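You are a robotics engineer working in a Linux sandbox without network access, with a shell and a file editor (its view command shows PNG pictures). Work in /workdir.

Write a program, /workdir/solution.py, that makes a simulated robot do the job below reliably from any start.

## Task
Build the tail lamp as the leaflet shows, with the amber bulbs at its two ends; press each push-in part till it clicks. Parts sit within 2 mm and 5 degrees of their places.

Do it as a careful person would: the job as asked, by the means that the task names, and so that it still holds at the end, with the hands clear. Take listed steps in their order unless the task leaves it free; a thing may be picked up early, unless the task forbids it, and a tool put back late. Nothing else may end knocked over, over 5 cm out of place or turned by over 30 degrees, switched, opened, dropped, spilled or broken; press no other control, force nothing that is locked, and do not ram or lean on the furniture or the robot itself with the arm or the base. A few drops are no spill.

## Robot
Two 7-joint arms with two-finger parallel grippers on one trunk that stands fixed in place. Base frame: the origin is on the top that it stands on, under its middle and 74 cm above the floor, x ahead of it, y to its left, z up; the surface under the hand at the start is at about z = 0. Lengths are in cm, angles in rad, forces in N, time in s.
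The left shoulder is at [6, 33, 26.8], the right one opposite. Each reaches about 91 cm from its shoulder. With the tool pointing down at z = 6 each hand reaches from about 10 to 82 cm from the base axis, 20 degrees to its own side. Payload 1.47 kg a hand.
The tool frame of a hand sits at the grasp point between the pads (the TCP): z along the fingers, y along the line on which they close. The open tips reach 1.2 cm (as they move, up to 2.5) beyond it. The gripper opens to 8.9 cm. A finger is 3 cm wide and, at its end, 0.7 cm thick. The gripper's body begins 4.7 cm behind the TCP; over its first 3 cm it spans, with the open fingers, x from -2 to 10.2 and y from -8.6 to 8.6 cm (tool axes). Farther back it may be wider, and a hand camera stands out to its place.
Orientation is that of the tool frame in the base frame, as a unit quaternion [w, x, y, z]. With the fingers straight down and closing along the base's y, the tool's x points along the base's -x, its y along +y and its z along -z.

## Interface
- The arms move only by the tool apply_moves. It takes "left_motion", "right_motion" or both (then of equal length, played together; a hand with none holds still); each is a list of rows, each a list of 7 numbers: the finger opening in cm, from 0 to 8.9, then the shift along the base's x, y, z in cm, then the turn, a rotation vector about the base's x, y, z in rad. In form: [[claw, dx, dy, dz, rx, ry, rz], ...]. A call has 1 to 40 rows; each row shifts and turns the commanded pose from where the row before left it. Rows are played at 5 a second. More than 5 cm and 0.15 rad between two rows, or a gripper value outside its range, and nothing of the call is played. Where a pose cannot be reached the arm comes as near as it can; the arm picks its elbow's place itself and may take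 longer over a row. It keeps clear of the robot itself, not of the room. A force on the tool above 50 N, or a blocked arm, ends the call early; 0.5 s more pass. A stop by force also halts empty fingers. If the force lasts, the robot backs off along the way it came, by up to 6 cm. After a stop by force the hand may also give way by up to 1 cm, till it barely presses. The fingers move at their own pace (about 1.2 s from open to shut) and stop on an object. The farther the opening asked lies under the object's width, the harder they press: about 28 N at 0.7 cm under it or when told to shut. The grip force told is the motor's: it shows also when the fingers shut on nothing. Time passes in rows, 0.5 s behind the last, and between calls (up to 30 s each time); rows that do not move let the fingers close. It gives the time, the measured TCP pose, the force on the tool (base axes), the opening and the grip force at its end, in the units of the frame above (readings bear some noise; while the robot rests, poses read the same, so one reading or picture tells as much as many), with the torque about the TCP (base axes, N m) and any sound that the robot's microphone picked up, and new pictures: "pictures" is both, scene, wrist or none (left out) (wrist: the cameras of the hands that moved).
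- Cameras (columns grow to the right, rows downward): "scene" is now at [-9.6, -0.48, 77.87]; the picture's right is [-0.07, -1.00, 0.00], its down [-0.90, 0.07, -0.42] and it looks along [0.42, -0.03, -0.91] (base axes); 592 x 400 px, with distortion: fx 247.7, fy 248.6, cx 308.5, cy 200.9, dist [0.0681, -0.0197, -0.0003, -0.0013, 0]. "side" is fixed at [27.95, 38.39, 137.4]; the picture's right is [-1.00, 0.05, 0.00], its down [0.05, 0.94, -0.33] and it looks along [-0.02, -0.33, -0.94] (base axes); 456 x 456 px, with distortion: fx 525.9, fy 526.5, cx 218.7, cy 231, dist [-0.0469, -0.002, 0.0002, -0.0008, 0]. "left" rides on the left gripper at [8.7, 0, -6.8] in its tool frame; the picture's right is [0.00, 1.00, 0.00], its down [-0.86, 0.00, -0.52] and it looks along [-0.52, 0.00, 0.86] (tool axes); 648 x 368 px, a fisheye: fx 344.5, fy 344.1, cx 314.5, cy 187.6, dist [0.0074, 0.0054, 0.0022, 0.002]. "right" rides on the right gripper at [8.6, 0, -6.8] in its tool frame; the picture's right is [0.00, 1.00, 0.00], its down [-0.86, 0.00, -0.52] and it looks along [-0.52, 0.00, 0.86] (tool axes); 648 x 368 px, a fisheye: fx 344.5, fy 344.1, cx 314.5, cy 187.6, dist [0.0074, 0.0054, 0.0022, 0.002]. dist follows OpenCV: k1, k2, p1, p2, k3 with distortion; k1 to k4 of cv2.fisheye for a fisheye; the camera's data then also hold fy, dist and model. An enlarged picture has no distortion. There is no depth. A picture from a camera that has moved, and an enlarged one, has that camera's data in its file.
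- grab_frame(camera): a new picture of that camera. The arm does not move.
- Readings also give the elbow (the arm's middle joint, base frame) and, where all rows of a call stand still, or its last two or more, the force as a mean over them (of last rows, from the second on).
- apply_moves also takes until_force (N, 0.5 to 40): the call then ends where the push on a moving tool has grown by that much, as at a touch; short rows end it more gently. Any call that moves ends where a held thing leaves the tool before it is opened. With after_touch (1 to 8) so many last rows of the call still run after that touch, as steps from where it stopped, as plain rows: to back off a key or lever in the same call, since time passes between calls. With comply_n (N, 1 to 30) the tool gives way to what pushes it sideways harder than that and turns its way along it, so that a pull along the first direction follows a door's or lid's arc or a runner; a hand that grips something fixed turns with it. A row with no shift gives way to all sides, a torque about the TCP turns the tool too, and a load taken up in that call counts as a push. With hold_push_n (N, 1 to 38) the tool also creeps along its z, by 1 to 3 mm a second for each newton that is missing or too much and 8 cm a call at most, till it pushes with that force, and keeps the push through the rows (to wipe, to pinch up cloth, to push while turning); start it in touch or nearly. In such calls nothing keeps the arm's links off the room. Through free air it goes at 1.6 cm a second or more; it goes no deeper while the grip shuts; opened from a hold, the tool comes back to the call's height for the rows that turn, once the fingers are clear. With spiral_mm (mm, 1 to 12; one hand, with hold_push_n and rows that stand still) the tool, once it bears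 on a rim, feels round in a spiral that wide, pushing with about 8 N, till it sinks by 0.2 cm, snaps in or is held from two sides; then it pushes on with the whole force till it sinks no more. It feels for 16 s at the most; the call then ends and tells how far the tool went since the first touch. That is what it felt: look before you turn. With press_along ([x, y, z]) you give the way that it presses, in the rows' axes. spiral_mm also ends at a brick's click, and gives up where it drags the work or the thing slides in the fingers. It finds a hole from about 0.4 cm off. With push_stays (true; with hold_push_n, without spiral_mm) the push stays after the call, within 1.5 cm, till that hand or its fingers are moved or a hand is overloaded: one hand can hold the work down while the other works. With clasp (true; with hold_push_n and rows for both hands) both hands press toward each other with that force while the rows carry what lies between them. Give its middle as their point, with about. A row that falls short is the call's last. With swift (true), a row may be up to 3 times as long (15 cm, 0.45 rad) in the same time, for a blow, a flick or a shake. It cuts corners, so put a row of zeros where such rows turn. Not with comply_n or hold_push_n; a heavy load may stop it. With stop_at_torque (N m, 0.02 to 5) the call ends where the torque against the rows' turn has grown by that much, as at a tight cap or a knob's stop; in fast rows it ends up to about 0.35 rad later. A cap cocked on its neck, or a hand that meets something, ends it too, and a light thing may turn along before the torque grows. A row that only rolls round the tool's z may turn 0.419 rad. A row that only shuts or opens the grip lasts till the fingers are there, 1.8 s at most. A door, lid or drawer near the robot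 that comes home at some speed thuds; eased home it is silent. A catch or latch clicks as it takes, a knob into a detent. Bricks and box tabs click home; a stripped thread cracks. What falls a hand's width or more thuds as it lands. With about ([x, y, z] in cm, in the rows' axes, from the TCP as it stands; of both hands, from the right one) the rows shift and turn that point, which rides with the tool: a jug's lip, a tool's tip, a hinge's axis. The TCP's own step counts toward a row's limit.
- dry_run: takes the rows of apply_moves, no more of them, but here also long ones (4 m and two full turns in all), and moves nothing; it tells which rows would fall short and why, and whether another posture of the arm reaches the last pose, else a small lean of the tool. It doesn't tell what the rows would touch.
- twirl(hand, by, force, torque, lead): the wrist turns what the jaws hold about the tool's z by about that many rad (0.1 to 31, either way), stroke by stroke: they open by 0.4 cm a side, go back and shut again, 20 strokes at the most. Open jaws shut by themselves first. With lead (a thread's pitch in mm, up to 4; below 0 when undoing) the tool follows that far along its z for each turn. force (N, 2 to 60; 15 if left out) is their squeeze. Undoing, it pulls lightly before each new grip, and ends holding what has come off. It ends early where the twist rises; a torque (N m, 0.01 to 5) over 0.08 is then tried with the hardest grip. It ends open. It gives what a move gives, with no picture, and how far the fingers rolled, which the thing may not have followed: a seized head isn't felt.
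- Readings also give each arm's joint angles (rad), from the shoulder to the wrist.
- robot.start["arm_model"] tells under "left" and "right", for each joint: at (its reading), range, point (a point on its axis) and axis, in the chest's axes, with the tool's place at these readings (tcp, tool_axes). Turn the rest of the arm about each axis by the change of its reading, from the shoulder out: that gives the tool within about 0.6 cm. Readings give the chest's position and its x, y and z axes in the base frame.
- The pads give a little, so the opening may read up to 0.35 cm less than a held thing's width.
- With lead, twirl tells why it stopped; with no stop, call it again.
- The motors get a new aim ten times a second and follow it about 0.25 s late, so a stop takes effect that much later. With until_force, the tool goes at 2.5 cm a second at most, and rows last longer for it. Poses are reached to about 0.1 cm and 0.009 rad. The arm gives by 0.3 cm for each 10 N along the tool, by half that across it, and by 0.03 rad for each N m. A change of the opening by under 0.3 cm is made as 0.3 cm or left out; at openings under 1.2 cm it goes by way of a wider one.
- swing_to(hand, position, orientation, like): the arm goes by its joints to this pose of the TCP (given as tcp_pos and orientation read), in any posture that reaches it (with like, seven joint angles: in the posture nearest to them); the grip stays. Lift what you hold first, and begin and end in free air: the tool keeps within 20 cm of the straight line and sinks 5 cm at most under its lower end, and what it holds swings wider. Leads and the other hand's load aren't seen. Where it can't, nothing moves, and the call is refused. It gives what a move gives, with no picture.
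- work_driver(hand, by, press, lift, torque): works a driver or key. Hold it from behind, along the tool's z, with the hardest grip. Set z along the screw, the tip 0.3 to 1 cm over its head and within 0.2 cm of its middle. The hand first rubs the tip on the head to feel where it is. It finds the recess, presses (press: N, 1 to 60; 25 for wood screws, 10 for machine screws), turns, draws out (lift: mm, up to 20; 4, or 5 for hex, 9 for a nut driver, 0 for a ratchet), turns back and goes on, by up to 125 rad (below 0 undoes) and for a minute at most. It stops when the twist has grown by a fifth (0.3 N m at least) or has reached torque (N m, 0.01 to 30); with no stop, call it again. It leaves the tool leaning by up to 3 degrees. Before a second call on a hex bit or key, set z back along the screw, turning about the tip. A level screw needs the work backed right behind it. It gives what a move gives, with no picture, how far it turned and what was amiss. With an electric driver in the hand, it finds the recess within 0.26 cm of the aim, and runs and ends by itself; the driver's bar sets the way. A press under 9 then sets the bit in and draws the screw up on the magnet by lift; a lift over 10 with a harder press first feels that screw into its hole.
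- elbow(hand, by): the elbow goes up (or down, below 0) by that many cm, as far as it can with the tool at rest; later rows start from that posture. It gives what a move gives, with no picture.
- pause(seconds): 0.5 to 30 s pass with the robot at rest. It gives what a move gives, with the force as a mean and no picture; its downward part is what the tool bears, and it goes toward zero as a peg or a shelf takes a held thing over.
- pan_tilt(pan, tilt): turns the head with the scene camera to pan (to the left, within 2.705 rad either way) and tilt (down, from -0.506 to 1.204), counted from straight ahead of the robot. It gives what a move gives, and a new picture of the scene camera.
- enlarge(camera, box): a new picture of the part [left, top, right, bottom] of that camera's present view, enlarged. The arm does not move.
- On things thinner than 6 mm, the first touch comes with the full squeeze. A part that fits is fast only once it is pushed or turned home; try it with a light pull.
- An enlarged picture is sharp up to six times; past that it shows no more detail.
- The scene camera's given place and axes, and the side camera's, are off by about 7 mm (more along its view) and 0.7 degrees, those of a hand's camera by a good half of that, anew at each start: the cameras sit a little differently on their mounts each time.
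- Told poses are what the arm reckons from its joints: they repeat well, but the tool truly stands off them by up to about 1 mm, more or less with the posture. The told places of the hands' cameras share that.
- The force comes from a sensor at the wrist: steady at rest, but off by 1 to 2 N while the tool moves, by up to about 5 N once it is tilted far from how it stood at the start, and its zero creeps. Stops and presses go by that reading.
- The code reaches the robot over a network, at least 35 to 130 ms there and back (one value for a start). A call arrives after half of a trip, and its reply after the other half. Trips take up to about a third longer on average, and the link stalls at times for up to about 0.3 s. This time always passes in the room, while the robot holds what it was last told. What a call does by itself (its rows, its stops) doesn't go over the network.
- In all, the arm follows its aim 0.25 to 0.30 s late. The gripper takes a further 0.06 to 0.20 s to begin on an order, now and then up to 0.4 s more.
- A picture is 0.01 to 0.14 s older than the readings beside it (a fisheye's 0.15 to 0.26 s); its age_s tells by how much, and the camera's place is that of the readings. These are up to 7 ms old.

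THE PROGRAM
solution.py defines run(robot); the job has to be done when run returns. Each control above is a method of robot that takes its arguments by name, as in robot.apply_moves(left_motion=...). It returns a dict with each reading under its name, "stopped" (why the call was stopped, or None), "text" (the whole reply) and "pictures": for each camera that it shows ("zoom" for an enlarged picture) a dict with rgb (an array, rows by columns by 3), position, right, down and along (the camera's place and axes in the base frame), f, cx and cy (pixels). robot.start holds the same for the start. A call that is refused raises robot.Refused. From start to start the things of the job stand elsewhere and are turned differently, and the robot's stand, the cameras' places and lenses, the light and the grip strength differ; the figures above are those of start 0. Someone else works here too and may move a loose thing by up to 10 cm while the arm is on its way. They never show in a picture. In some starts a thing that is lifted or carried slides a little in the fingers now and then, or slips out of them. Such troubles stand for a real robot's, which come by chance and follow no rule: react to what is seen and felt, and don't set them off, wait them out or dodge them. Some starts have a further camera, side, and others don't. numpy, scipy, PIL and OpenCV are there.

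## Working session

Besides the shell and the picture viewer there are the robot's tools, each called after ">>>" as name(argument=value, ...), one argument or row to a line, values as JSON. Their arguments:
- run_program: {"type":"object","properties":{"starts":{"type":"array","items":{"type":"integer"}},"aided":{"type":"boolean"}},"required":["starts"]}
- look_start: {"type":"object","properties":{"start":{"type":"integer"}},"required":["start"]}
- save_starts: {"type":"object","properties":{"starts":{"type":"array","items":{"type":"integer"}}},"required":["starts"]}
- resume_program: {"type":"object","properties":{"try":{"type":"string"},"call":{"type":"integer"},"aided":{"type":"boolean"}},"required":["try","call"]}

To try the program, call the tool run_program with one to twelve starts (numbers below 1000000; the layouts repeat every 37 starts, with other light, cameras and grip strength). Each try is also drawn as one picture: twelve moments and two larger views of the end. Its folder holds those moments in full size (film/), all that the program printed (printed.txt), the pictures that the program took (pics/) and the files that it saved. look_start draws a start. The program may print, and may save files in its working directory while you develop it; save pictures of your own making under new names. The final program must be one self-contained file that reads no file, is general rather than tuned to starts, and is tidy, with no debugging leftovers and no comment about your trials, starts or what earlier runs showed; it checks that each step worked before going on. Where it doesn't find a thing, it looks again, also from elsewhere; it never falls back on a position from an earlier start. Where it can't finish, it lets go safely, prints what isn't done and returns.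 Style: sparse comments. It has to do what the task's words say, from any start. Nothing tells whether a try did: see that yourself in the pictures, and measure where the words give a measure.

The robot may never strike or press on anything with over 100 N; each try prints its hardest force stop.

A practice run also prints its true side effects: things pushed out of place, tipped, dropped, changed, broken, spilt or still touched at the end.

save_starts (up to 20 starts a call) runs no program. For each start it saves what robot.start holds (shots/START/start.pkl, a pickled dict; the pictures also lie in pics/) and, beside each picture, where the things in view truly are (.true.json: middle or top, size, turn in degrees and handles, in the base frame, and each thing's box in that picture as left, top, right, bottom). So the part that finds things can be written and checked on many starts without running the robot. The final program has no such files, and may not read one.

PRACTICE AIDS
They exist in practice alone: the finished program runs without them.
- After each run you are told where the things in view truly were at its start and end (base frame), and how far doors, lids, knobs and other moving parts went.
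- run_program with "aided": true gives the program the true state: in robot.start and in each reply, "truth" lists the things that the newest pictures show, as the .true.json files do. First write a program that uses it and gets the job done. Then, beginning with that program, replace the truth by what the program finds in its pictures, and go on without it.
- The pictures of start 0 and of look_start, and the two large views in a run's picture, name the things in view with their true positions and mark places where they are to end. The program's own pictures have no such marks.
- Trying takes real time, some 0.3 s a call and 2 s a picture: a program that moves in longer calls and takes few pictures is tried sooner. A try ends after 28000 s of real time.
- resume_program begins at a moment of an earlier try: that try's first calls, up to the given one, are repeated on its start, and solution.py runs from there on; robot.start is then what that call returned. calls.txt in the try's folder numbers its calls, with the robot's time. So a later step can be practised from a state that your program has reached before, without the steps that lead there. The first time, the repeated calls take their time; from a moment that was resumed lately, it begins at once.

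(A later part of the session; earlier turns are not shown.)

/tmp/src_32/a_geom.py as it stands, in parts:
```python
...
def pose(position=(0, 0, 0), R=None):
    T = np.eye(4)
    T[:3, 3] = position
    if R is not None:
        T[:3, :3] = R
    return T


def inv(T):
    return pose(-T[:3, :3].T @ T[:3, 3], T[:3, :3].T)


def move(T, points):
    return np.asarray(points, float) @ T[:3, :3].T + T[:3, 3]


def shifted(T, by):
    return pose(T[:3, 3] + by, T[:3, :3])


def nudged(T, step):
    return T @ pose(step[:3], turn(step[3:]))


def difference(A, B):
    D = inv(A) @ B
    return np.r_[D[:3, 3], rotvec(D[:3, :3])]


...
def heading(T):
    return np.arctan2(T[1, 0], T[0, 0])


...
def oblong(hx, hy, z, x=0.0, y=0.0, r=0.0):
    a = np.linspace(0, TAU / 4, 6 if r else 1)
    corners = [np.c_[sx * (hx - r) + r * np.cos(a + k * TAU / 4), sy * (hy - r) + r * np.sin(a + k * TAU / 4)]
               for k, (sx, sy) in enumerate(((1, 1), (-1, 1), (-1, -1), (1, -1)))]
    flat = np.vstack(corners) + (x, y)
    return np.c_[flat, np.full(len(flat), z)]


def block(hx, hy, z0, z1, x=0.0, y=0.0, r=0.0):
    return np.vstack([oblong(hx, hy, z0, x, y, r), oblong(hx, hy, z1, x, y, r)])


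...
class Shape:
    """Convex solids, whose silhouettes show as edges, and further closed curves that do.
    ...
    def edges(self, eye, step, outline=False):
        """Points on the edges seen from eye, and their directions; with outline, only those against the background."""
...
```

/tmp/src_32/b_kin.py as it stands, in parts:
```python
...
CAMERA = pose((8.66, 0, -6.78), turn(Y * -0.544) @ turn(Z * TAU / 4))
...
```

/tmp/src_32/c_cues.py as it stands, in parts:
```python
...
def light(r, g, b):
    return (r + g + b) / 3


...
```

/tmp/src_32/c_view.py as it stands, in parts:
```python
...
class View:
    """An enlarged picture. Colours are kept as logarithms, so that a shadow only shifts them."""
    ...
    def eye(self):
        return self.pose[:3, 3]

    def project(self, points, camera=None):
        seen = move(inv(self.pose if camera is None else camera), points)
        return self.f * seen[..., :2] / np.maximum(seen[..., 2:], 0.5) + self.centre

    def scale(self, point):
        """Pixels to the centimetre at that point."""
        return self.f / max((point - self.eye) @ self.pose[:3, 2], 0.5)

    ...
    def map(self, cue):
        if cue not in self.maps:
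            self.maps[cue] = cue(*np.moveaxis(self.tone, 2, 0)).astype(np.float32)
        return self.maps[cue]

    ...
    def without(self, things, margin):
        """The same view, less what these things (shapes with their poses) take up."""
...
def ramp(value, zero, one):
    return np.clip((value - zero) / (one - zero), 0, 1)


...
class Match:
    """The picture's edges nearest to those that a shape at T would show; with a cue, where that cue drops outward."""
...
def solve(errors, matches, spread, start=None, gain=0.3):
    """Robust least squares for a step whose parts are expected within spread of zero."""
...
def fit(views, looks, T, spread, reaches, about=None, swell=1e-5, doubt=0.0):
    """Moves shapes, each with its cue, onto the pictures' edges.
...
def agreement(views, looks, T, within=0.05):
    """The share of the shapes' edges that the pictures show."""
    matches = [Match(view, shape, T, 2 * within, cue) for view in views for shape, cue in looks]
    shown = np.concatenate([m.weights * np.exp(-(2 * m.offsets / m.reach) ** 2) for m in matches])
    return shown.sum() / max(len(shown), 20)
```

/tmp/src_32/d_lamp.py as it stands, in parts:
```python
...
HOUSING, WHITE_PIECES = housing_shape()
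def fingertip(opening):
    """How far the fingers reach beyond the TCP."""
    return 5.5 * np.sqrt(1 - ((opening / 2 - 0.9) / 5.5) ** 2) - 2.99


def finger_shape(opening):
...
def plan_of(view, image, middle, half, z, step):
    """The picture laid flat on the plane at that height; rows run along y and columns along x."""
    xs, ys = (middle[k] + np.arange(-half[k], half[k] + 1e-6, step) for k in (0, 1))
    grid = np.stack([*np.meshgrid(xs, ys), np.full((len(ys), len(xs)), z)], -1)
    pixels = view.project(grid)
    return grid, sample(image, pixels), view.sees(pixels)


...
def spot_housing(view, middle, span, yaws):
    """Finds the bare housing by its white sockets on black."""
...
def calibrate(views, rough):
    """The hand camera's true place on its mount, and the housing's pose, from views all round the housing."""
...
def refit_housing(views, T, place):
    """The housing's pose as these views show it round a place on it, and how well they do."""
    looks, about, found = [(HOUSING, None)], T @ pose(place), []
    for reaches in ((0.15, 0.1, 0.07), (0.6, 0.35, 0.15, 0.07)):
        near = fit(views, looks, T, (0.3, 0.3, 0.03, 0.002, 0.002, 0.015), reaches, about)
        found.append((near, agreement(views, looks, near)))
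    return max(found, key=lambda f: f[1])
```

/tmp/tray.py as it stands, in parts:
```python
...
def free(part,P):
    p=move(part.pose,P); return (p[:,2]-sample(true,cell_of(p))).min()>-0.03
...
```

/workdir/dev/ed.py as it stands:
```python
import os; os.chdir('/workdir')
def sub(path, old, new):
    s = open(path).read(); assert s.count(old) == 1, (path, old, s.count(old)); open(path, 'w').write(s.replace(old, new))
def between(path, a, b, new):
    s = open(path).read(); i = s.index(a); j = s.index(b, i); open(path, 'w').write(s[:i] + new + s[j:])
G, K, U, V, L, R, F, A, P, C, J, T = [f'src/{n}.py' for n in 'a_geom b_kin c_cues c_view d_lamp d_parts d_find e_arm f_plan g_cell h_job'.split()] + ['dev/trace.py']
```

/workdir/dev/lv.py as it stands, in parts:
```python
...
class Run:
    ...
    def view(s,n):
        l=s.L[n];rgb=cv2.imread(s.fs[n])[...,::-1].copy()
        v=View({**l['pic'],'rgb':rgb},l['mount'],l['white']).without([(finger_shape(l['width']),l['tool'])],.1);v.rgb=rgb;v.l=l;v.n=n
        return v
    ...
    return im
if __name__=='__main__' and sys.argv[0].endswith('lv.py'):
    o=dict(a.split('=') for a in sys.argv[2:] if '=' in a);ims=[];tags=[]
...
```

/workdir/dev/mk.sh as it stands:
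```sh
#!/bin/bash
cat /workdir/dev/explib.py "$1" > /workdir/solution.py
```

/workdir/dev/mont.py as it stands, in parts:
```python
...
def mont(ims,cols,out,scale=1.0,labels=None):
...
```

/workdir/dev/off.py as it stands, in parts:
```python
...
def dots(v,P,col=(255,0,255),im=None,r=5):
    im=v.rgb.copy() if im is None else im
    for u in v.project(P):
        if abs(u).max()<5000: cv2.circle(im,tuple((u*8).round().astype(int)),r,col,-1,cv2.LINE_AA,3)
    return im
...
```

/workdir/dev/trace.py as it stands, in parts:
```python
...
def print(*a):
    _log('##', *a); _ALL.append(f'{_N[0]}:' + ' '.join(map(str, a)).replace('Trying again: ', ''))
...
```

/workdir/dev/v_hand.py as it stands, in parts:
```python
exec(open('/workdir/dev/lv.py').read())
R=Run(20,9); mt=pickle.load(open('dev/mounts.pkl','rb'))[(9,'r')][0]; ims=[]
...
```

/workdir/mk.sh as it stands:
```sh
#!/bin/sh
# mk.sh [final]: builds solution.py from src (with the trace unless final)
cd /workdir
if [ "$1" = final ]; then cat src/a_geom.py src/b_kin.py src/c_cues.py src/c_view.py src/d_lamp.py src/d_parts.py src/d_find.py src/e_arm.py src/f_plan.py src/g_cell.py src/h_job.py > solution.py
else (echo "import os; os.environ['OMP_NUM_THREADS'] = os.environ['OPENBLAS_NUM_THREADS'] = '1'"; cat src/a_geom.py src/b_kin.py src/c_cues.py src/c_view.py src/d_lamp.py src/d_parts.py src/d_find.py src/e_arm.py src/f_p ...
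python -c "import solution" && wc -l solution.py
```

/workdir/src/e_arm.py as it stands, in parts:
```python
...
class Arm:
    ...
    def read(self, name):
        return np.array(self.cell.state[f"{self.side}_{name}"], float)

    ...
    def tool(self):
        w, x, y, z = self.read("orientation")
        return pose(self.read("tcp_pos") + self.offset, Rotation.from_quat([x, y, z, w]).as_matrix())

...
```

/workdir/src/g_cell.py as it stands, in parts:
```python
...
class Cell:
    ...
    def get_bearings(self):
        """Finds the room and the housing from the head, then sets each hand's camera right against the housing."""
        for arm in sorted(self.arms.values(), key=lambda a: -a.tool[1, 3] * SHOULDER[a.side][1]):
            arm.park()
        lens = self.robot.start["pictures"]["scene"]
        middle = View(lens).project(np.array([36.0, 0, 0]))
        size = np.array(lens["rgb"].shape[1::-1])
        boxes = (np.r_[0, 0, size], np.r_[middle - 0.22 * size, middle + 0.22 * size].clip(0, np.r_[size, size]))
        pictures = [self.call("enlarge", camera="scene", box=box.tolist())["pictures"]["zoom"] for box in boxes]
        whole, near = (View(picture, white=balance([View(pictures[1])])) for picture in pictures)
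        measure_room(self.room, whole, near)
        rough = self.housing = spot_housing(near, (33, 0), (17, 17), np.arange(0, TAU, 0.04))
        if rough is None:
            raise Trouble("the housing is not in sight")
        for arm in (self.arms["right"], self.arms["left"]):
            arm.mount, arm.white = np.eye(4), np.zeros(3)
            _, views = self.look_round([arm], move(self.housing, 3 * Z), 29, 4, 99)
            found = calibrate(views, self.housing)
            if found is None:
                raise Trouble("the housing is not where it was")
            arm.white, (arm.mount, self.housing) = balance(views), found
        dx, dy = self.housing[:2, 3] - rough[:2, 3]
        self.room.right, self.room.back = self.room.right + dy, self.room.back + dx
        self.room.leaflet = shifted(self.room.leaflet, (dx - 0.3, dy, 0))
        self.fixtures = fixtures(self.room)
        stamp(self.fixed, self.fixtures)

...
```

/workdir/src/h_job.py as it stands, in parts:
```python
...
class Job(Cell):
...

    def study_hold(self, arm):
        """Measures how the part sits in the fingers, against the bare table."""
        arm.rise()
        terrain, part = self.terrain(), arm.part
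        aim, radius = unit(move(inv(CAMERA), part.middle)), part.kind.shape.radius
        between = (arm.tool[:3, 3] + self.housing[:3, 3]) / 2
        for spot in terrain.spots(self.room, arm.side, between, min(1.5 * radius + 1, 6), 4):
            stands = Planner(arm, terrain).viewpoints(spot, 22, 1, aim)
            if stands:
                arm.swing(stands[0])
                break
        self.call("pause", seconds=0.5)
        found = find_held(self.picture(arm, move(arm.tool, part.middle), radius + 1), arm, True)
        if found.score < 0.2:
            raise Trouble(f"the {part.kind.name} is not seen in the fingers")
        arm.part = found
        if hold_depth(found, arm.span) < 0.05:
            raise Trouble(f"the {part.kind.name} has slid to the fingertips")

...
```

View /workdir/pics/m.png

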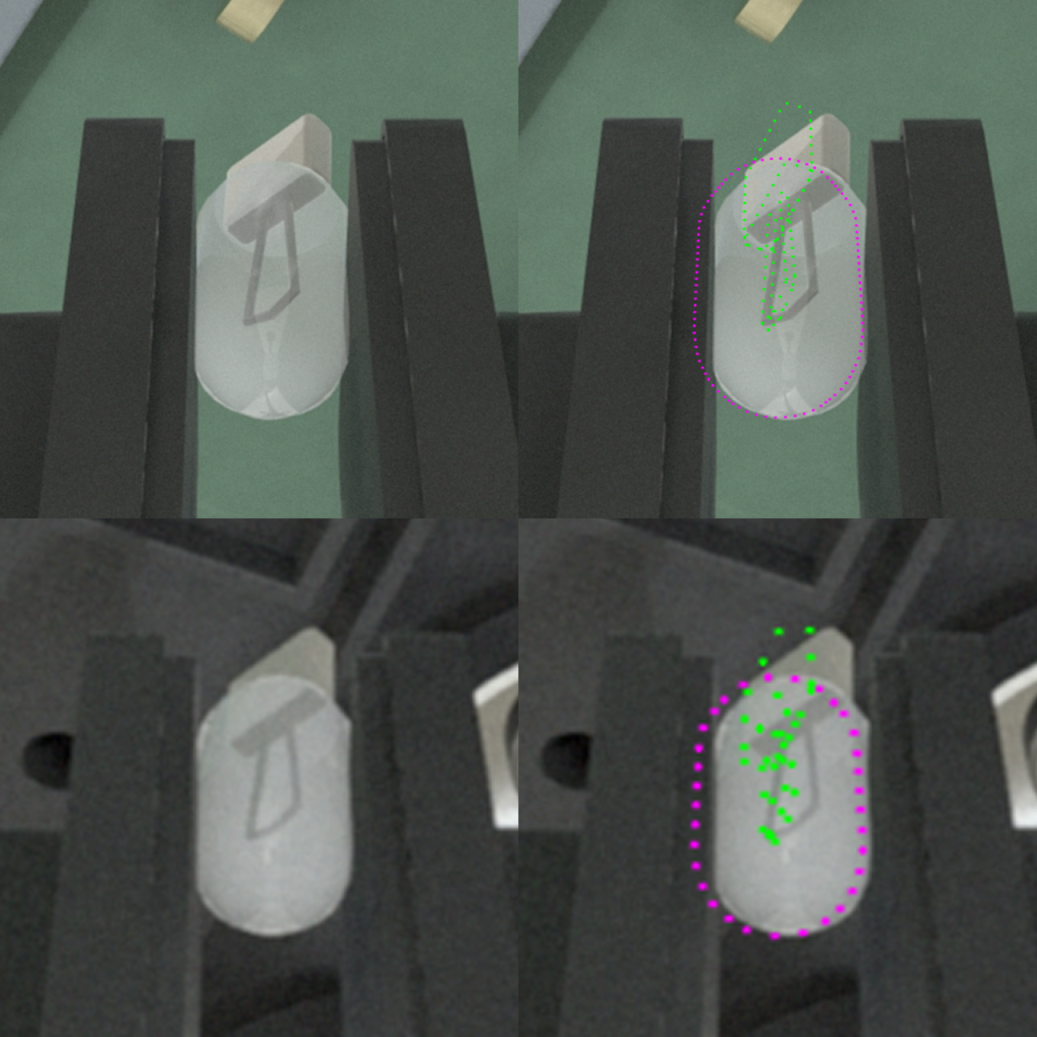

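```bash
cd /workdir && sed -n '/^def fingertip/,$p' src/d_lamp.py | sed -n '1,22p;/^def calibrate/,/^def [a-z_]*(.*$/p' | cut -c1-200; cat > /tmp/q3.py <<'EOF'
import re,glob,numpy as np
np.set_printoptions(precision=2,suppress=True,linewidth=200)
for d in sorted(glob.glob('/workdir/runs/032_*')):
    side=None; ys={'left':[],'right':[]}; tw=[]; fresh=False
    for l in open(d+'/log.txt'):
        m=re.match(r'> pick (\w+)',l)
        if m: side=m[1]; fresh=True
        m=re.match(r'< find_held V(\d+) = <(.*?) \[(.*?)\].*moved \[.*?\] \[(.*?)\]',l)
        if m and fresh:
            fresh=False; ys[side].append(float(m[3].split()[1]))
            if 'bulb' in m[2]: tw.append(f"{m[2][0]}{m[1]}:{np.degrees(float(m[4].split()[2])):.0f}")
    print(d[-3:], *[f'{s[0]} {np.median(y):.2f}±{np.std(y):.2f}' for s,y in ys.items()], *tw)
EOF
python /tmp/q3.py; cat /tmp/t17.out
```

```text
def fingertip(opening):
    """How far the fingers reach beyond the TCP."""
    return 5.5 * np.sqrt(1 - ((opening / 2 - 0.9) / 5.5) ** 2) - 2.99


def finger_shape(opening):
    tip, solids = fingertip(opening), []
    for s in (-1, 1):
        for inner, outer, half, end, length, r in ((0, 0.7, 1.6, 0, 4, 0.5), (0.7, 1.2, 0.8, 0.7, 3.6, 0)):
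            solids.append(block(half, length / 2, s * (opening / 2 + inner), s * (opening / 2 + outer), 0, tip - end - length / 2, r)[:, [0, 2, 1]])
        solids.append(np.vstack([oblong(1.5, 1.3, tip - 4, 0, s * (opening / 2 + 1.7)), oblong(1.5, 2.6, -6, 0, s * (opening / 4 + 3.6))]))
    return Shape(solids)


def plan_of(view, image, middle, half, z, step):
    """The picture laid flat on the plane at that height; rows run along y and columns along x."""
    xs, ys = (middle[k] + np.arange(-half[k], half[k] + 1e-6, step) for k in (0, 1))
    grid = np.stack([*np.meshgrid(xs, ys), np.full((len(ys), len(xs)), z)], -1)
    pixels = view.project(grid)
    return grid, sample(image, pixels), view.sees(pixels)


def calibrate(views, rough):
    """The hand camera's true place on its mount, and the housing's pose, from views all round the housing."""
    placed = []
    for view in views:
        T = spot_housing(view, rough[:2, 3], (4, 4), heading(rough) + np.arange(-0.12, 0.121, 0.015))
        if T is None:
            return None
        T = fit([view], [(WHITE_PIECES, light)], T, (0.5, 0.5, 0.8, 0.008, 0.008, 0.03), (0.7, 0.5, 0.3, 0.2))
        placed.append(fit([view], [(HOUSING, None)], T, (0.1, 0.1, 0.2, 0.008, 0.008, 0.005), (0.12, 0.1)))
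    spread = np.r_[0.5, 0.5, 0.5, 0.008, 0.008, 0.008, 2, 2, 0.01, 1e-4, 1e-4, 0.05, np.full(3 * len(views), 0.03)]

    def scene(x):
        cameras = [shifted(nudged(view.told, x[:6]), x[12 + 3 * k:15 + 3 * k]) for k, view in enumerate(views)]
        return cameras, nudged(rough, x[6:12])

    def errors(x):
        cameras, T = scene(x)
        return np.concatenate([m.errors(T, camera) for m, camera in zip(matches, cameras)])

    matches, x = [Match(view, HOUSING, T, 0.1) for view, T in zip(views, placed)], np.zeros(len(spread))
    for reach in (200, 40, 8, 2):
        for m in matches:
            m.reach = reach
        x = solve(errors, matches, spread, x)
    for reach in (0.12, 0.08):
        cameras, T = scene(x)
        for view, camera in zip(views, cameras):
            view.pose = camera
        matches = [Match(view, HOUSING, T, reach) for view in views]
        x = solve(errors, matches, spread, x)
    return nudged(np.eye(4), x[:6]), scene(x)[1]


def refit_housing(views, T, place):
114 l 0.00±0.01 r 0.03±0.01 a53:-4 a61:1 c66:-176 c71:0 s76:-156
130 l -0.02±0.01 r -0.04±0.03 a53:-1 a58:-0 c63:1 c68:1 s75:-2
156 l 0.03±0.01 r 0.00±0.02 a53:0 a58:1 c63:-0 c68:0 s73:-0
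157 l 0.00±0.01 r -0.01±0.01 a53:1 a58:-2 c63:-3 c68:1 s73:1
158 l 0.01±0.01 r 0.02±0.01 a53:1 a68:-1 c73:-1 c78:-1 s89:-2
159 l 0.02±0.01 r -0.01±0.01 a53:1 a58:-3 c66:-0 c74:-1 s79:1
160 l 0.02±0.01 r 0.01±0.01 a53:-172 a58:-174 c63:1 c68:-2 s73:1
161 l -0.01±0.01 r 0.01±0.01 a53:-1 a58:-3 c63:1 c68:-0 s73:-1
162 l 0.03±0.01 r 0.01±0.01 a53:-175 a63:-176 c68:1 c75:-2 s80:-9
163 l 0.08±0.04 r 0.00±0.01 a53:-157 a58:-155 c65:-13 c70:-178 s75:-25
164 l 0.00±0.01 r 0.05±0.02 a63:1 a73:1 c78:1 c83:-1 s88:-2
166 l 0.00±0.01 r 0.02±0.01 a53:-2 a58:1 c63:1 c68:1 s73:1
r11.7 relay [ 17.6 -31.2   1.4] t90 y147: l18/10>[44. 13.]t90 r61 DIRECT gap 0.4 8s
r11.7 relay [ 17.  -29.1   1.4] t90 y109: r52/40>[ 41. -29.]t0 r20 DIRECT gap 0.6 2s
r10.7 amber bulb [15.3 38.1  1. ] t90 y175: l40/40>[45. 13.]t90 l33/60>[45. 14.]t0 l0 DIRECT gap 0.0 7s
r11.5 amber bulb [14.9 25.8  1. ] t90 y-174: r30/30>[ 37. -13.]t90 l30/60>[33. 15.]t0 l0 DIRECT gap 0.7 12s
r10.3 steel collar [12.2 24.8  0.6] t76 y165: l46/44>[34. 48.]t76 l16/60>[34. 48.]t0 l0 DIRECT gap 0.0 6s
```

```bash
cd /workdir && grep -h "calibrate" runs/032_*/log.txt | sed 's/.*= \[//' | cut -c1-200 | sed 's/{[^}]*}//g; s/np.float64//g' ; sed -n 1,22p runs/032_start163/log.txt | cut -c1-160; python dev/lv.py 32 163:6,7,8,9 s=.7 c=2 raw=1
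```

```text
 ] [ 0.39 -0.09 -0.24 -0.01  0.   -0.  ] agree [(0.7), (0.57), (0.53), (0.63)] 0.7s
 ] [ 0.41  0.05  0.51 -0.    0.01  0.  ] agree [(0.75), (0.71), (0.7), (0.77)] 0.6s
 ] [ 0.34  0.06  0.42 -0.    0.    0.  ] agree [(0.79), (0.63), (0.65), (0.57)] 0.7s
 ] [-0.13  0.15 -0.45  0.    0.    0.  ] agree [(0.65), (0.64), (0.67), (0.79)] 0.7s
 ] [ 0.39 -0.19  0.29  0.   -0.   -0.01] agree [(0.79), (0.76), (0.78), (0.81)] 0.7s
 ] [ 0.19 -0.02  0.14  0.   -0.   -0.  ] agree [(0.73), (0.71), (0.72), (0.78)] 0.6s
 ] [-0.08  0.22  0.39 -0.01 -0.   -0.  ] agree [(0.76), (0.65), (0.36), (0.76)] 0.7s
 ] [-0.07  0.14 -0.23  0.01  0.01  0.  ] agree [(0.72), (0.65), (0.61), (0.7)] 0.7s
 ] [-0.3  -0.01 -0.01 -0.   -0.    0.  ] agree [(0.72), (0.66), (0.59), (0.61)] 0.8s
 ] [ 0.22 -0.02 -0.77  0.   -0.   -0.  ] agree [(0.88), (0.83), (0.83), (0.83)] 0.7s
 ] [ 0.02 -0.15 -0.17  0.    0.    0.01] agree [(0.7), (0.6), (0.58), (0.69)] 0.7s
 ] [-0.01  0.08 -0.79  0.01  0.    0.  ] agree [(0.76), (0.71), (0.71), (0.77)] 0.6s
 ] [ 0.31 -0.07 -0.43  0.    0.    0.  ] agree [(0.84), (0.86), (0.83), (0.85)] 0.7s
 ] [ 0.23  0.14 -0.87  0.    0.    0.  ] agree [(0.76), (0.78), (0.76), (0.81)] 0.8s
 ] [ 0.31 -0.46 -0.24  0.    0.01 -0.  ] agree [(0.81), (0.77), (0.8), (0.8)] 0.7s
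 ] [ 0.32 -0.01 -0.21  0.   -0.   -0.  ] agree [(0.79), (0.78), (0.79), (0.83)] 0.7s
 ] [ 0.29  0.16 -0.07 -0.    0.    0.  ] agree [(0.69), (0.65), (0.67), (0.73)] 0.7s
 ] [ 0.6   0.08 -0.42 -0.01  0.   -0.  ] agree [(0.73), (0.71), (0.71), (0.76)] 0.6s
 ] [ 0.26 -0.07  0.44 -0.   -0.    0.01] agree [(0.81), (0.71), (0.76), (0.73)] 0.6s
 ] [-0.02  0.12 -0.51 -0.01 -0.   -0.  ] agree [(0.7), (0.61), (0.69), (0.6)] 0.7s
 ] [-0.2  -0.09  0.35  0.01 -0.    0.  ] agree [(0.79), (0.8), (0.76), (0.72)] 0.7s
 ] [-0.39  0.25  0.11  0.    0.    0.  ] agree [(0.66), (0.74), (0.66), (0.76)] 0.5s
 ] [ 0.19  0.23 -1.17  0.    0.    0.  ] agree [(0.8), (0.76), (0.72), (0.78)] 0.7s
 ] [0.13 0.11 0.27 0.   0.01 0.  ] agree [(0.75), (0.71), (0.7), (0.77)] 0.8s
  1 swing l   -> [26.09 32.93 54.31] t0 F[-0.1  0.2 -0.2] w8.88 g0   
  2 swing r   -> [ 26.06 -33.01  54.32] t1 F[ 0.  -0.3 -0.6] w8.88 g0   
  5 swing r   -> [24.24 10.64 21.04] t0 F[ 0.2  0.4 -0.5] w8.88 g0   
  8 swing r   -> [35.77 16.91 18.43] t23 F[ 0.   0.4 -0.5] w8.88 g0   
  11 swing r   -> [36.16  7.35 20.97] t0 F[0.2 0.4 0. ] w8.88 g0   
  14 swing r   -> [29.83  1.01 21.07] t0 F[ 0.1  0.2 -0.4] w8.88 g0   
< calibrate [V2 V3 V4 V5] {[29.8  7.4  0. ] t0 y-2} = [{[ 0.26 -0.07  0.44] t0 y0} {[31.25  7.74  0.  ] t0 y-2}] [ 0.26 -0.07  0.44 -0.   -0.    0.01] agree [np
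  17 swing r   -> [ 25.98 -33.01  54.3 ] t0 F[ 0.1  0.2 -0.3] w8.88 g0   
  18 swing l   -> [25.7   4.59 21.06] t0 F[-0.1  0.  -0.3] w8.88 g0   
  21 swing l   -> [34.48  2.25 21.01] t0 F[-0.2  0.4 -0.2] w8.88 g0   
  24 swing l   -> [36.77 10.96 21.07] t0 F[-0.2 -0.2 -0.2] w8.88 g0   
  27 swing l   -> [28.06 13.22 21.01] t0 F[ 0.1 -0.1  0.1] w8.88 g0   
< calibrate [V6 V7 V8 V9] {[31.25  7.74  0.  ] t0 y-2} = [{[-0.02  0.12 -0.51] t0 y-0} {[31.19  7.7   0.  ] t0 y-2}] [-0.02  0.12 -0.51 -0.01 -0.   -0.  ] agree
> survey [ 33. -29.   1.] 40 [indicator lens red lens small lens round reflector relay]
  30 swing l   -> [25.99 33.07 54.3 ] t0 F[-0.2  0.1  0.1] w8.88 g0   
  31 swing r   -> [ 26.97 -39.41  28.38] t0 F[-0.1  0.1 -0.2] w8.88 g0   
  34 swing r   -> [ 43.45 -34.98  28.45] t0 F[ 0.   0.  -0.4] w8.88 g0   
  37 swing r   -> [ 38.97 -18.51  28.41] t0 F[ 0.3 -0.1 -0.4] w8.88 g0   
  40 swing r   -> [ 22.55 -22.97  28.38] t0 F[ 0.   0.1 -0.2] w8.88 g0   
< find [V10 V11 V12 V13] red lens = [<red lens [ 46.84 -15.16   2.9 ] t3 y92 s0.52>] 0.75/0.60 2.3s
< find [V10 V11 V12 V13] relay = [<relay [ 30.42 -24.51   2.94] t0 y-0 s0.61> <relay [ 27.71 -14.63   2.43] t51 y-19 s0.15>] 0.64/0.76 0.26/0.29 2.8s
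< find [V10 V11 V12 V13] round reflector = [<round reflector [ 21.07 -26.77   1.79] t3 y0 s0.54> <round reflector [ 27.31 -14.86   1.87] t32 y-5 s0.49>] 0.68/0.
```

View /workdir/pics/m.png

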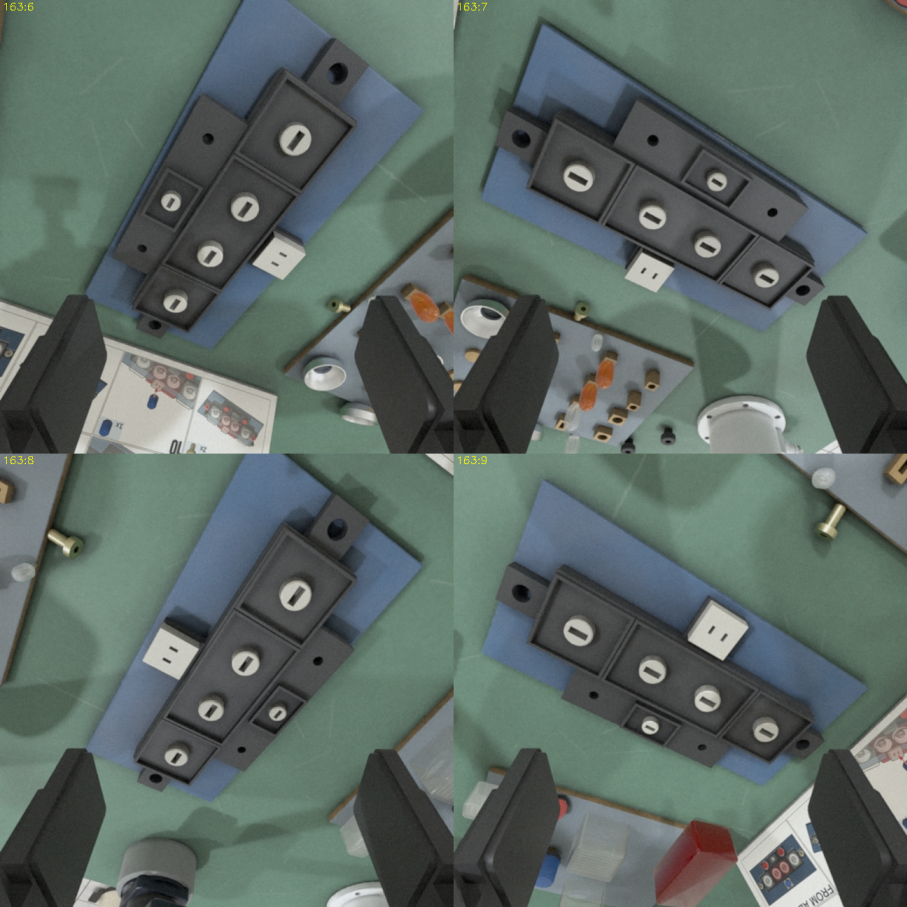

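```bash
cd /workdir && cat > /tmp/q4.py <<'EOF'
exec(open('/workdir/dev/lv.py').read())
def fingers(opening):
    tip, solids = fingertip(opening), []
    for s in (-1, 1):
        for inner, outer, half, end, length, r in ((0, 0.2, 1.5, 0, 3.6, 0), (0.2, 0.7, 1.6, 0, 4, 0.5), (0.7, 1.2, 0.8, 0.7, 3.6, 0)):
            solids.append(block(half, length / 2, s * (opening / 2 + inner), s * (opening / 2 + outer), 0, tip - end - length / 2, r)[:, [0, 2, 1]])
    return Shape(solids)
if __name__=='__main__' and 'q4' in sys.argv[0]:
  R=Run(32,160); ims=[]
  ns=[6,8]+[n for n,l in enumerate(R.L) if l['tag'].startswith('study_hold') ][3:10:2]
  for n in ns:
    v=R.view(n); l=R.L[n]
    if n<10: v.pose=v.told@R.L[20]['mount']
    im=(255*(v.rgb/255.)**.5).astype(np.uint8); sh=fingers(l['width']); T=l['tool']
    im=dots(v,move(T,sh.edges(move(inv(T),v.eye),.08)[0]),(0,255,255),im,6)
    c=move(T,(0,l['width']/2*(n<10),fingertip(l['width'])-.5)); z=im.shape[0]/(2*(2 if n<10 else 2.2)*v.scale(c));u=v.project(c)
    ims.append(cv2.warpAffine(im,np.array([[z,0,im.shape[1]/2-z*u[0]],[0,z,im.shape[0]/2-z*u[1]]]),im.shape[1::-1],flags=cv2.INTER_CUBIC))
  mont(ims,3,'/workdir/pics/m.png',.75,list(map(str,ns)))
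EOF
python /tmp/q4.py
```

```text
(no output)
```

View /workdir/pics/m.png

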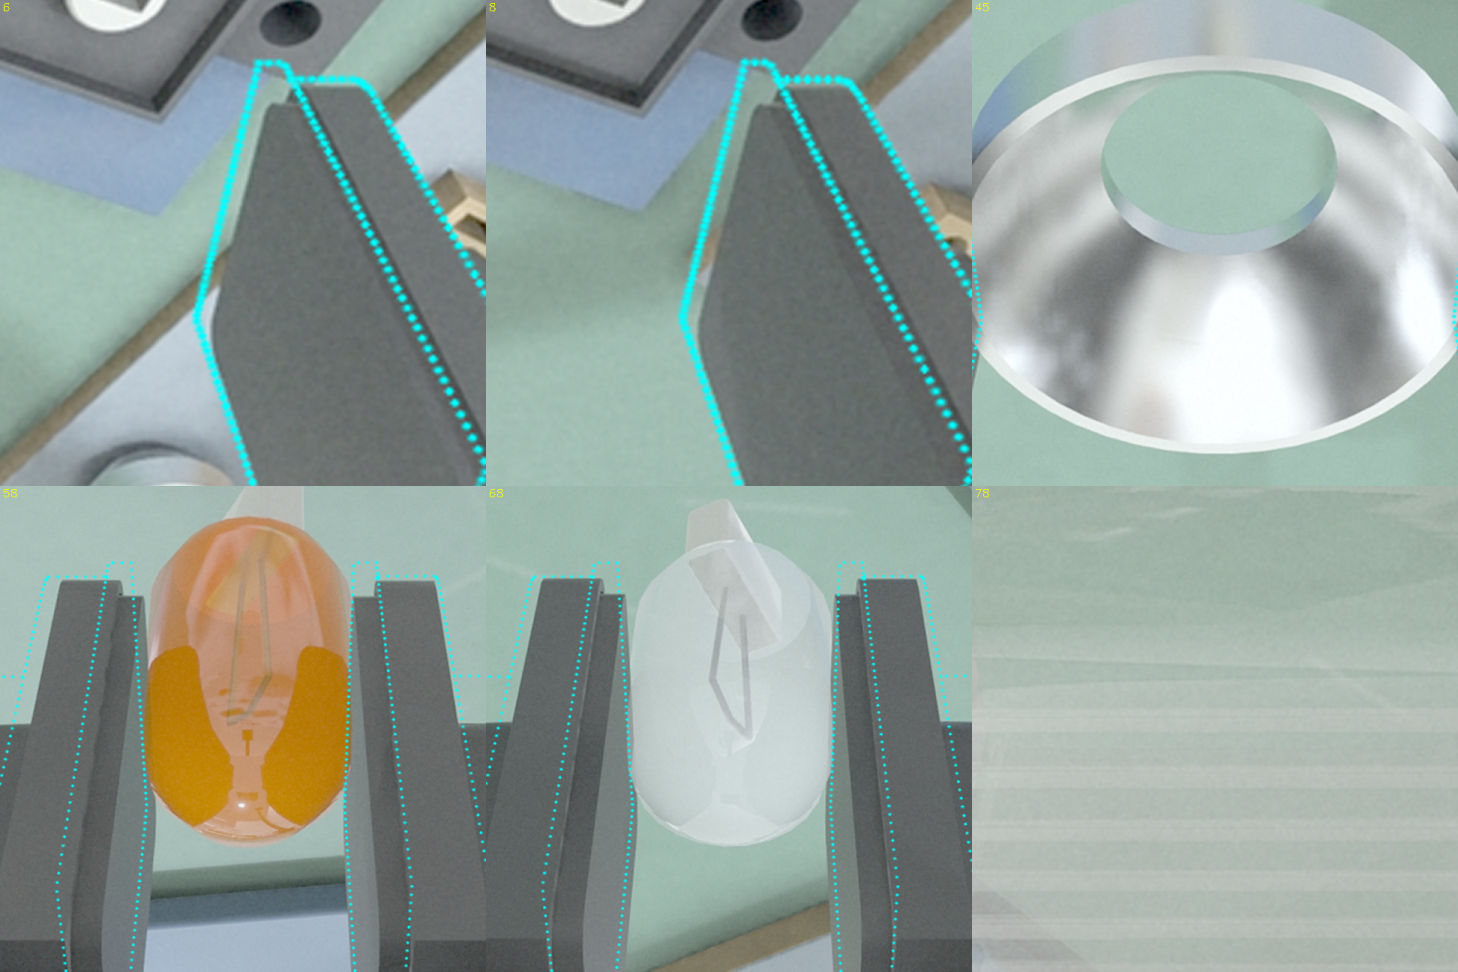

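```bash
cd /workdir && cat > /tmp/q5.py <<'EOF'
exec(open('/workdir/dev/lv.py').read())
def fingers(opening,p=(0.0,0.2,0.68,1.5,1.6,0.05,0.0)):
    tip, solids = fingertip(opening), []
    for s in (-1, 1):
        for inner, outer, half, end, length, r in ((p[0], p[1], p[3], p[5], 3.6, 0.5), (p[1], p[2], p[4], p[6], 4, 0.5)):
            solids.append(block(half, length / 2, s * (opening / 2 + inner), s * (opening / 2 + outer), 0, tip - end - length / 2, r)[:, [0, 2, 1]])
    hid=[block(0.8,1.8,s*(opening/2+.68),s*(opening/2+1.2),0,tip-2.5)[:,[0,2,1]] for s in(-1,1)]+[np.vstack([oblong(2, 1.7, tip - 2.6, 0, s * (opening / 2 + 1.3)), oblong(2, 2.6, -6, 0, s * (opening / 4 + 3.6))]) for s in(-1,1)]
    return Shape(solids,hidden=hid)
def dark(r,g,b): return ramp(light(r,g,b),4.7,4.0)
def sets():
  for d in sorted(glob.glob('/workdir/runs/03[12]_*')):
    run,start=map(int,re.findall(r'\d+',d.split('/')[-1]))
    try: R=Run(run,start)
    except Exception: continue
    ys={'left':[],'right':[]}; fresh=False
    for l in open(d+'/log.txt'):
        m=re.match(r'> pick (\w+)',l)
        if m: side=m[1]; fresh=True
        m=re.match(r'< find_held V(\d+) = <(.*?) \[(.*?)\]',l)
        if m and fresh: fresh=False; ys[side].append(float(m[3].split()[1]))
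    for side in ('right','left'):
        ns=[n for n,l in enumerate(R.L) if l['tag'].endswith('get_bearings') and l['cam']==side]
        later=[l for l in R.L if l['cam']==side and 'mount' in l and l['mount'][0,3]]
        if not later or not ys[side]: continue
        vs=[]
        for n in ns:
            v=R.view(n); v.free[:]=1; v.told=inv(v.l['tool'])@v.told; v.pose=v.told@later[0]['mount']; vs.append(v)
        yield run,start,side,vs,np.median(ys[side]),R
if 'q5' in sys.argv[0]:
  res=[]
  for run,start,side,vs,y,R in sets():
    sh=fingers(vs[0].l['width']); about=pose((0,0,1),CAMERA[:3,:3])
    T=fit(vs,[(sh,None)],pose(),(.2,.2,.2,1e-4,1e-4,.01),(.25,.15,.08,.05),about)
    d=difference(about,T@about); res.append(np.r_[d,y])
    print(run,start,side[0],d[:3].round(2),'%.3f'%d[5],'held y %.2f'%y,'agree %.2f'%agreement(vs,[(sh,None)],T))
  res=np.array(res); print(res.mean(0),res.std(0),np.corrcoef(res[:,0],res[:,6])[0,1])
EOF
python /tmp/q5.py; cat /tmp/t17.out
```

```text
31 148 r [ 0.02 -0.02 -0.2 ] 0.002 held y 0.01 agree 0.85
31 148 l [-0.02  0.02 -0.21] 0.002 held y 0.00 agree 0.84
31 150 r [ 0.06 -0.03 -0.13] 0.005 held y 0.04 agree 0.84
31 150 l [ 0.01  0.03 -0.24] -0.001 held y 0.01 agree 0.87
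31 153 r [-0.    0.04 -0.14] 0.002 held y 0.00 agree 0.85
31 153 l [-0.01 -0.01 -0.16] -0.001 held y 0.00 agree 0.85
31 155 r [-0.01 -0.04 -0.11] 0.003 held y -0.01 agree 0.83
31 155 l [ 0.02  0.04 -0.21] 0.002 held y 0.01 agree 0.80
32 114 r [ 0.04 -0.04 -0.01] 0.003 held y 0.03 agree 0.82
32 114 l [-0.    0.01 -0.19] 0.005 held y 0.00 agree 0.85
32 130 r [-0.07 -0.02 -0.17] -0.003 held y -0.04 agree 0.85
32 130 l [-0.04  0.03 -0.21] 0.004 held y -0.02 agree 0.86
32 156 r [ 0.   -0.03 -0.1 ] -0.002 held y 0.00 agree 0.85
32 156 l [ 0.04  0.02 -0.19] 0.003 held y 0.03 agree 0.81
32 157 r [-0.04 -0.09 -0.17] 0.001 held y -0.01 agree 0.84
32 157 l [-0.    0.07 -0.27] 0.005 held y 0.00 agree 0.86
32 158 r [ 0.03 -0.04 -0.08] 0.002 held y 0.02 agree 0.85
32 158 l [ 0.01  0.01 -0.2 ] 0.002 held y 0.01 agree 0.87
32 159 r [-0.01 -0.03 -0.15] -0.004 held y -0.01 agree 0.84
32 159 l [ 0.02  0.03 -0.22] 0.004 held y 0.02 agree 0.85
32 160 r [-0.01 -0.02 -0.09] -0.003 held y 0.01 agree 0.86
32 160 l [ 0.03  0.04 -0.21] 0.003 held y 0.02 agree 0.86
32 161 r [ 0.   -0.07 -0.09] 0.001 held y 0.01 agree 0.86
32 161 l [-0.01  0.   -0.19] -0.005 held y -0.01 agree 0.85
32 162 r [ 0.02 -0.   -0.12] 0.000 held y 0.01 agree 0.85
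32 162 l [ 0.03  0.06 -0.25] -0.003 held y 0.03 agree 0.86
32 163 r [ 0.   -0.06 -0.1 ] 0.000 held y 0.00 agree 0.85
32 163 l [ 0.13  0.07 -0.2 ] 0.000 held y 0.08 agree 0.82
32 164 r [ 0.07 -0.01 -0.12] 0.004 held y 0.05 agree 0.83
32 164 l [-0.01  0.07 -0.26] -0.000 held y 0.00 agree 0.83
32 166 r [ 0.03 -0.01 -0.34] -0.000 held y 0.02 agree 0.86
32 166 l [-0.    0.04 -0.21] 0.000 held y 0.00 agree 0.87
[ 0.01   0.002 -0.173 -0.     0.     0.001  0.01 ] [0.035 0.041 0.066 0.    0.    0.003 0.021] 0.9741091164248933
r11.7 relay [ 17.6 -31.2   1.4] t90 y147: l18/10>[44. 13.]t90 r61 DIRECT gap 0.4 8s
r11.7 relay [ 17.  -29.1   1.4] t90 y109: r52/40>[ 41. -29.]t0 r20 DIRECT gap 0.6 2s
r10.7 amber bulb [15.3 38.1  1. ] t90 y175: l40/40>[45. 13.]t90 l33/60>[45. 14.]t0 l0 DIRECT gap 0.0 7s
r11.5 amber bulb [14.9 25.8  1. ] t90 y-174: r30/30>[ 37. -13.]t90 l30/60>[33. 15.]t0 l0 DIRECT gap 0.7 12s
r10.3 steel collar [12.2 24.8  0.6] t76 y165: l46/44>[34. 48.]t76 l16/60>[34. 48.]t0 l0 DIRECT gap 0.0 6s
r10.3 grommet [14.  39.5  1. ] t67 y-176: l27/23>[ 34. -13.]t67 l48 DIRECT gap 0.1 7s
r11.8 reflector cup [15.6 26.2  0.9] t0 y0: l30 DIRECT gap 1.3 1s
r11.1 amber bulb [12.1 23.8  1. ] t90 y-101: l60/30>[ 38. -10.]t0 l0 DIRECT gap 1.0 2s
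r9.8 grommet [11.9 40.9  0.9] t180 y174: l60/20>[42. 14.]t100 l10/23>[48. 10.]t67 l37/30>[42. 14.]t0 l0 DIRECT gap 0.1 12s
```

```bash
cd /workdir && cat > /tmp/e2.py <<'EOF'
exec(open('/workdir/dev/ed.py').read())
between(L, "def finger_shape(opening):", "def plan_of(", '''def finger_shape(opening):
    tip, plates, rest = fingertip(opening), [], []
    for s in (-1, 1):
        pad, plate, back = (block(half, 2, s * (opening / 2 + inner), s * (opening / 2 + outer), 0, tip - end - 2, r)[:, [0, 2, 1]]
                            for inner, outer, half, end, r in ((0, 0.2, 1.5, 0.05, 0.5), (0.2, 0.68, 1.6, 0, 0.5), (0.68, 1.2, 0.8, 0.7, 0)))
        plates += [pad, plate]
        rest += [back, np.vstack([oblong(1.5, 1.3, tip - 4, 0, s * (opening / 2 + 1.7)), oblong(1.5, 2.6, -6, 0, s * (opening / 4 + 3.6))])]
    return Shape(plates, hidden=rest)


''')
between(L, "def calibrate(views, rough):", "def refit_housing(", '''def calibrate(views, rough, opening):
    """The hand camera's true place on its mount, and the housing's pose, from views of the housing and the open fingers."""
    placed = []
    for view in views:
        T = spot_housing(view, rough[:2, 3], (4, 4), heading(rough) + np.arange(-0.12, 0.121, 0.015))
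        if T is None:
            return None
        T = fit([view], [(WHITE_PIECES, light)], T, (0.5, 0.5, 0.8, 0.008, 0.008, 0.03), (0.7, 0.5, 0.3, 0.2))
        placed.append(fit([view], [(HOUSING, None)], T, (0.1, 0.1, 0.2, 0.008, 0.008, 0.005), (0.12, 0.1)))
    spread = np.r_[0.5, 0.5, 0.5, 0.008, 0.008, 0.008, 2, 2, 0.01, 1e-4, 1e-4, 0.05, 0.3, np.full(3 * len(views), 0.03)]
    fingers, whole = finger_shape(opening), [copy.copy(view) for view in views]
    shapes = [HOUSING] * len(views) + [fingers] * len(views)

    def scene(x):
        """The poses of the housing and the camera in each view, then those of the fingers and the camera on the tool."""
        housings = [(nudged(rough, x[6:12]), shifted(nudged(view.told, x[:6]), by)) for view, by in zip(views, x[13:].reshape(-1, 3))]
        return housings + [(pose(x[12] * CAMERA[:3, 2]), nudged(CAMERA, x[:6]))] * len(views)

    def errors(x):
        return np.concatenate([m.errors(*placing) for m, placing in zip(matches, scene(x))])

    def drawn_in(x, reaches):
        for reach in reaches:
            for m in matches:
                m.reach = reach
            x = solve(errors, matches, spread, x)
        for view, (_, camera) in zip(views + whole, scene(x)):
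            view.pose = camera
        return x

    matches = [Match(view, HOUSING, T, 0.1) for view, T in zip(views, placed)]
    x = drawn_in(np.zeros(len(spread)), (200, 40, 8, 2))
    for view in whole:
        view.free = np.ones_like(view.free)
    T = fit(whole, [(fingers, None)], pose(), (0.2, 0.2, 0.2, 1e-4, 1e-4, 0.01), (0.25, 0.15, 0.08, 0.05))
    matches += [Match(view, fingers, T, 0.05) for view in whole]
    x = drawn_in(x, (40, 8, 2))
    for reach in (0.12, 0.08):
        matches = [Match(view, shape, T, reach) for view, shape, (T, _) in zip(views + whole, shapes, scene(x))]
        x = drawn_in(x, (2,))
    return nudged(np.eye(4), x[:6]), scene(x)[0][0]


''')
sub(C, "found = calibrate(views, self.housing)", "found = calibrate(views, self.housing, arm.width)")
EOF
cp -r src /tmp/src_33; python /tmp/e2.py; ./mk.sh; cat dev/off.py | head -12 | cut -c1-200; cat > /tmp/q6.py <<'EOF'
exec(open('/tmp/q5.py').read())
res=[]; out={}
for run,start,side,vs,y,R in sets():
    old=inv(vs[0].told)@vs[0].pose; views=[]
    for v in vs:
        l=v.l; w=View({**l['pic'],'rgb':v.rgb}).without([(finger_shape(l['width']),l['tool'])],.8); views.append(w)
    mount,H=calibrate(views,vs[0].l['housing'],vs[0].l['width']); out[run,start,side]=mount
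    ag=np.mean([agreement([v],[(HOUSING,None)],H) for v in views])
    for v in vs: v.pose=v.told@mount
    sh=fingers(vs[0].l['width']); about=pose((0,0,1),CAMERA[:3,:3])
    T=fit(vs,[(sh,None)],pose(),(.2,.2,.2,1e-4,1e-4,.01),(.25,.15,.08,.05),about); d=difference(about,T@about)
    res.append(np.r_[d[:3],H[:2,3],heading(H)])
    print(start,side[0],'left',d[:3].round(2),'change',difference(old,mount)[:3].round(2),(1000*difference(old,mount)[3:]).round(),'agree %.2f'%ag, (res[-1]-res[-2])[3:5].round(2) if side=='left' else '')
res=np.array(res); print(res.mean(0)[:3],res.std(0)[:3]); pickle.dump(out,open('/tmp/mounts2.pkl','wb'))
EOF
python /tmp/q6.py
```

```text
2188 solution.py
# offline loader
import sys,pickle,glob,json,time,os
for f in('a_geom','b_kin','c_view','c_cues','d_lamp','d_parts','d_find','e_arm','f_plan'):
    if os.path.exists(f'/workdir/src/{f}.py'): exec(compile(open(f'/workdir/src/{f}.py').read(),f,'exec'))
sys.path.insert(0,'/workdir/dev')
from mont import mont
from m2 import load
np.set_printoptions(precision=3,suppress=True,linewidth=170)
SETS={**{s:f'007_start{s}' for s in(0,1,3)},**{s:f'009_start{s}' for s in(2,4,7,8,9,10,11,13,16,17)}}
def truth(s):
    seen={}
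    for f in glob.glob(f'/workdir/shots/{s%37}/pics/*.true.json'):
148 r left [ 0.    0.   -0.19] change [-0.05  0.04 -0.  ] [ 1.  1. -2.] agree 0.77 
148 l left [-0.01 -0.   -0.21] change [ 0.01 -0.03  0.  ] [-1. -0. -1.] agree 0.81 [0.09 0.03]
150 r left [ 0.   -0.02 -0.14] change [-0.12  0.01 -0.01] [ 0.  4. -6.] agree 0.60 
150 l left [ 0.01 -0.01 -0.24] change [-0.   -0.06  0.  ] [-2. -0.  1.] agree 0.70 [-0.05 -0.01]
153 r left [-0.01  0.   -0.14] change [-0.03 -0.04  0.01] [-1.  1. -3.] agree 0.75 
153 l left [-0.01  0.   -0.16] change [ 0.03  0.01 -0.  ] [ 0. -1.  3.] agree 0.75 [0.08 0.09]
155 r left [-0.   -0.   -0.11] change [ 0.    0.06 -0.01] [ 2. -0. -1.] agree 0.69 
155 l left [ 0.   -0.01 -0.21] change [-0.02 -0.06  0.01] [-2.  1.  0.] agree 0.63 [ 0.02 -0.07]
114 r left [-0.   -0.01 -0.02] change [-0.09  0.05 -0.02] [ 1.  3. -3.] agree 0.60 
114 l left [-0.01  0.   -0.19] change [-0.03 -0.01  0.  ] [-0.  1. -3.] agree 0.73 [-0.17 -0.06]
130 r left [-0.   -0.02 -0.17] change [0.14 0.01 0.01] [ 0. -5.  4.] agree 0.66 
130 l left [-0.01  0.   -0.21] change [ 0.04 -0.04  0.01] [-1. -1. -2.] agree 0.68 [ 0.1  -0.08]
156 r left [ 0.    0.01 -0.1 ] change [ 0.02  0.05 -0.01] [ 1. -1.  3.] agree 0.78 
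156 l left [-0.   -0.   -0.18] change [-0.07 -0.03  0.  ] [-1.  2. -2.] agree 0.74 [-0.02 -0.01]
157 r left [-0.01 -0.01 -0.16] change [ 0.05  0.12 -0.01] [ 4. -2.  2.] agree 0.62 
157 l left [-0.01 -0.   -0.28] change [-0.02 -0.1   0.  ] [-3.  1. -4.] agree 0.66 [0.08 0.03]
158 r left [ 0.01 -0.01 -0.08] change [-0.05  0.05 -0.  ] [ 1.  2. -3.] agree 0.64 
158 l left [ 0.   0.  -0.2] change [-0.   -0.02  0.  ] [-0. -0.  0.] agree 0.84 [-0.1  -0.12]
159 r left [ 0.01 -0.01 -0.14] change [ 0.06  0.03 -0.  ] [ 1. -2.  4.] agree 0.64 
159 l left [ 0.01 -0.   -0.22] change [-0.04 -0.05  0.  ] [-1.  1. -3.] agree 0.74 [-0.02 -0.08]
160 r left [-0.01  0.01 -0.09] change [ 0.01  0.05 -0.  ] [ 1. -0.  1.] agree 0.84 
160 l left [ 0.    0.12 -0.21] change [-0.06  0.11 -0.01] [ 3.  2. -3.] agree 0.77 [-0.03 -0.03]
161 r left [-0.01 -0.01 -0.09] change [-0.05  0.08 -0.01] [ 3.  2. -5.] agree 0.80 
161 l left [ 0.    0.   -0.19] change [ 0.07 -0.    0.  ] [-0. -2.  6.] agree 0.80 [-0.03 -0.03]
162 r left [-0.02 -0.   -0.12] change [-0.08 -0.01 -0.01] [-0.  2. -1.] agree 0.68 
162 l left [-0.02 -0.   -0.27] change [-0.07 -0.09 -0.01] [-3.  2.  3.] agree 0.72 [ 0.11 -0.11]
163 r left [ 0.01 -0.   -0.1 ] change [ 0.01  0.08 -0.01] [ 3. -0. -1.] agree 0.75 
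163 l left [ 0.06  0.06 -0.18] change [-0.05 -0.01  0.02] [-0.  1. 12.] agree 0.64 [-0.05 -0.04]
164 r left [ 0.    0.01 -0.11] change [-0.15  0.02 -0.  ] [ 1.  5. -5.] agree 0.76 
164 l left [-0.    0.   -0.26] change [ 0.   -0.09  0.  ] [-3. -0. -1.] agree 0.70 [-0.06  0.12]
166 r left [ 0.01  0.08 -0.34] change [-0.06  0.12 -0.01] [ 3.  2. -5.] agree 0.75 
166 l left [ 0.02 -0.   -0.22] change [ 0.04 -0.06  0.  ] [-2. -1.  0.] agree 0.73 [-0.    0.08]
[ 0.     0.006 -0.174] [0.014 0.028 0.067]
```

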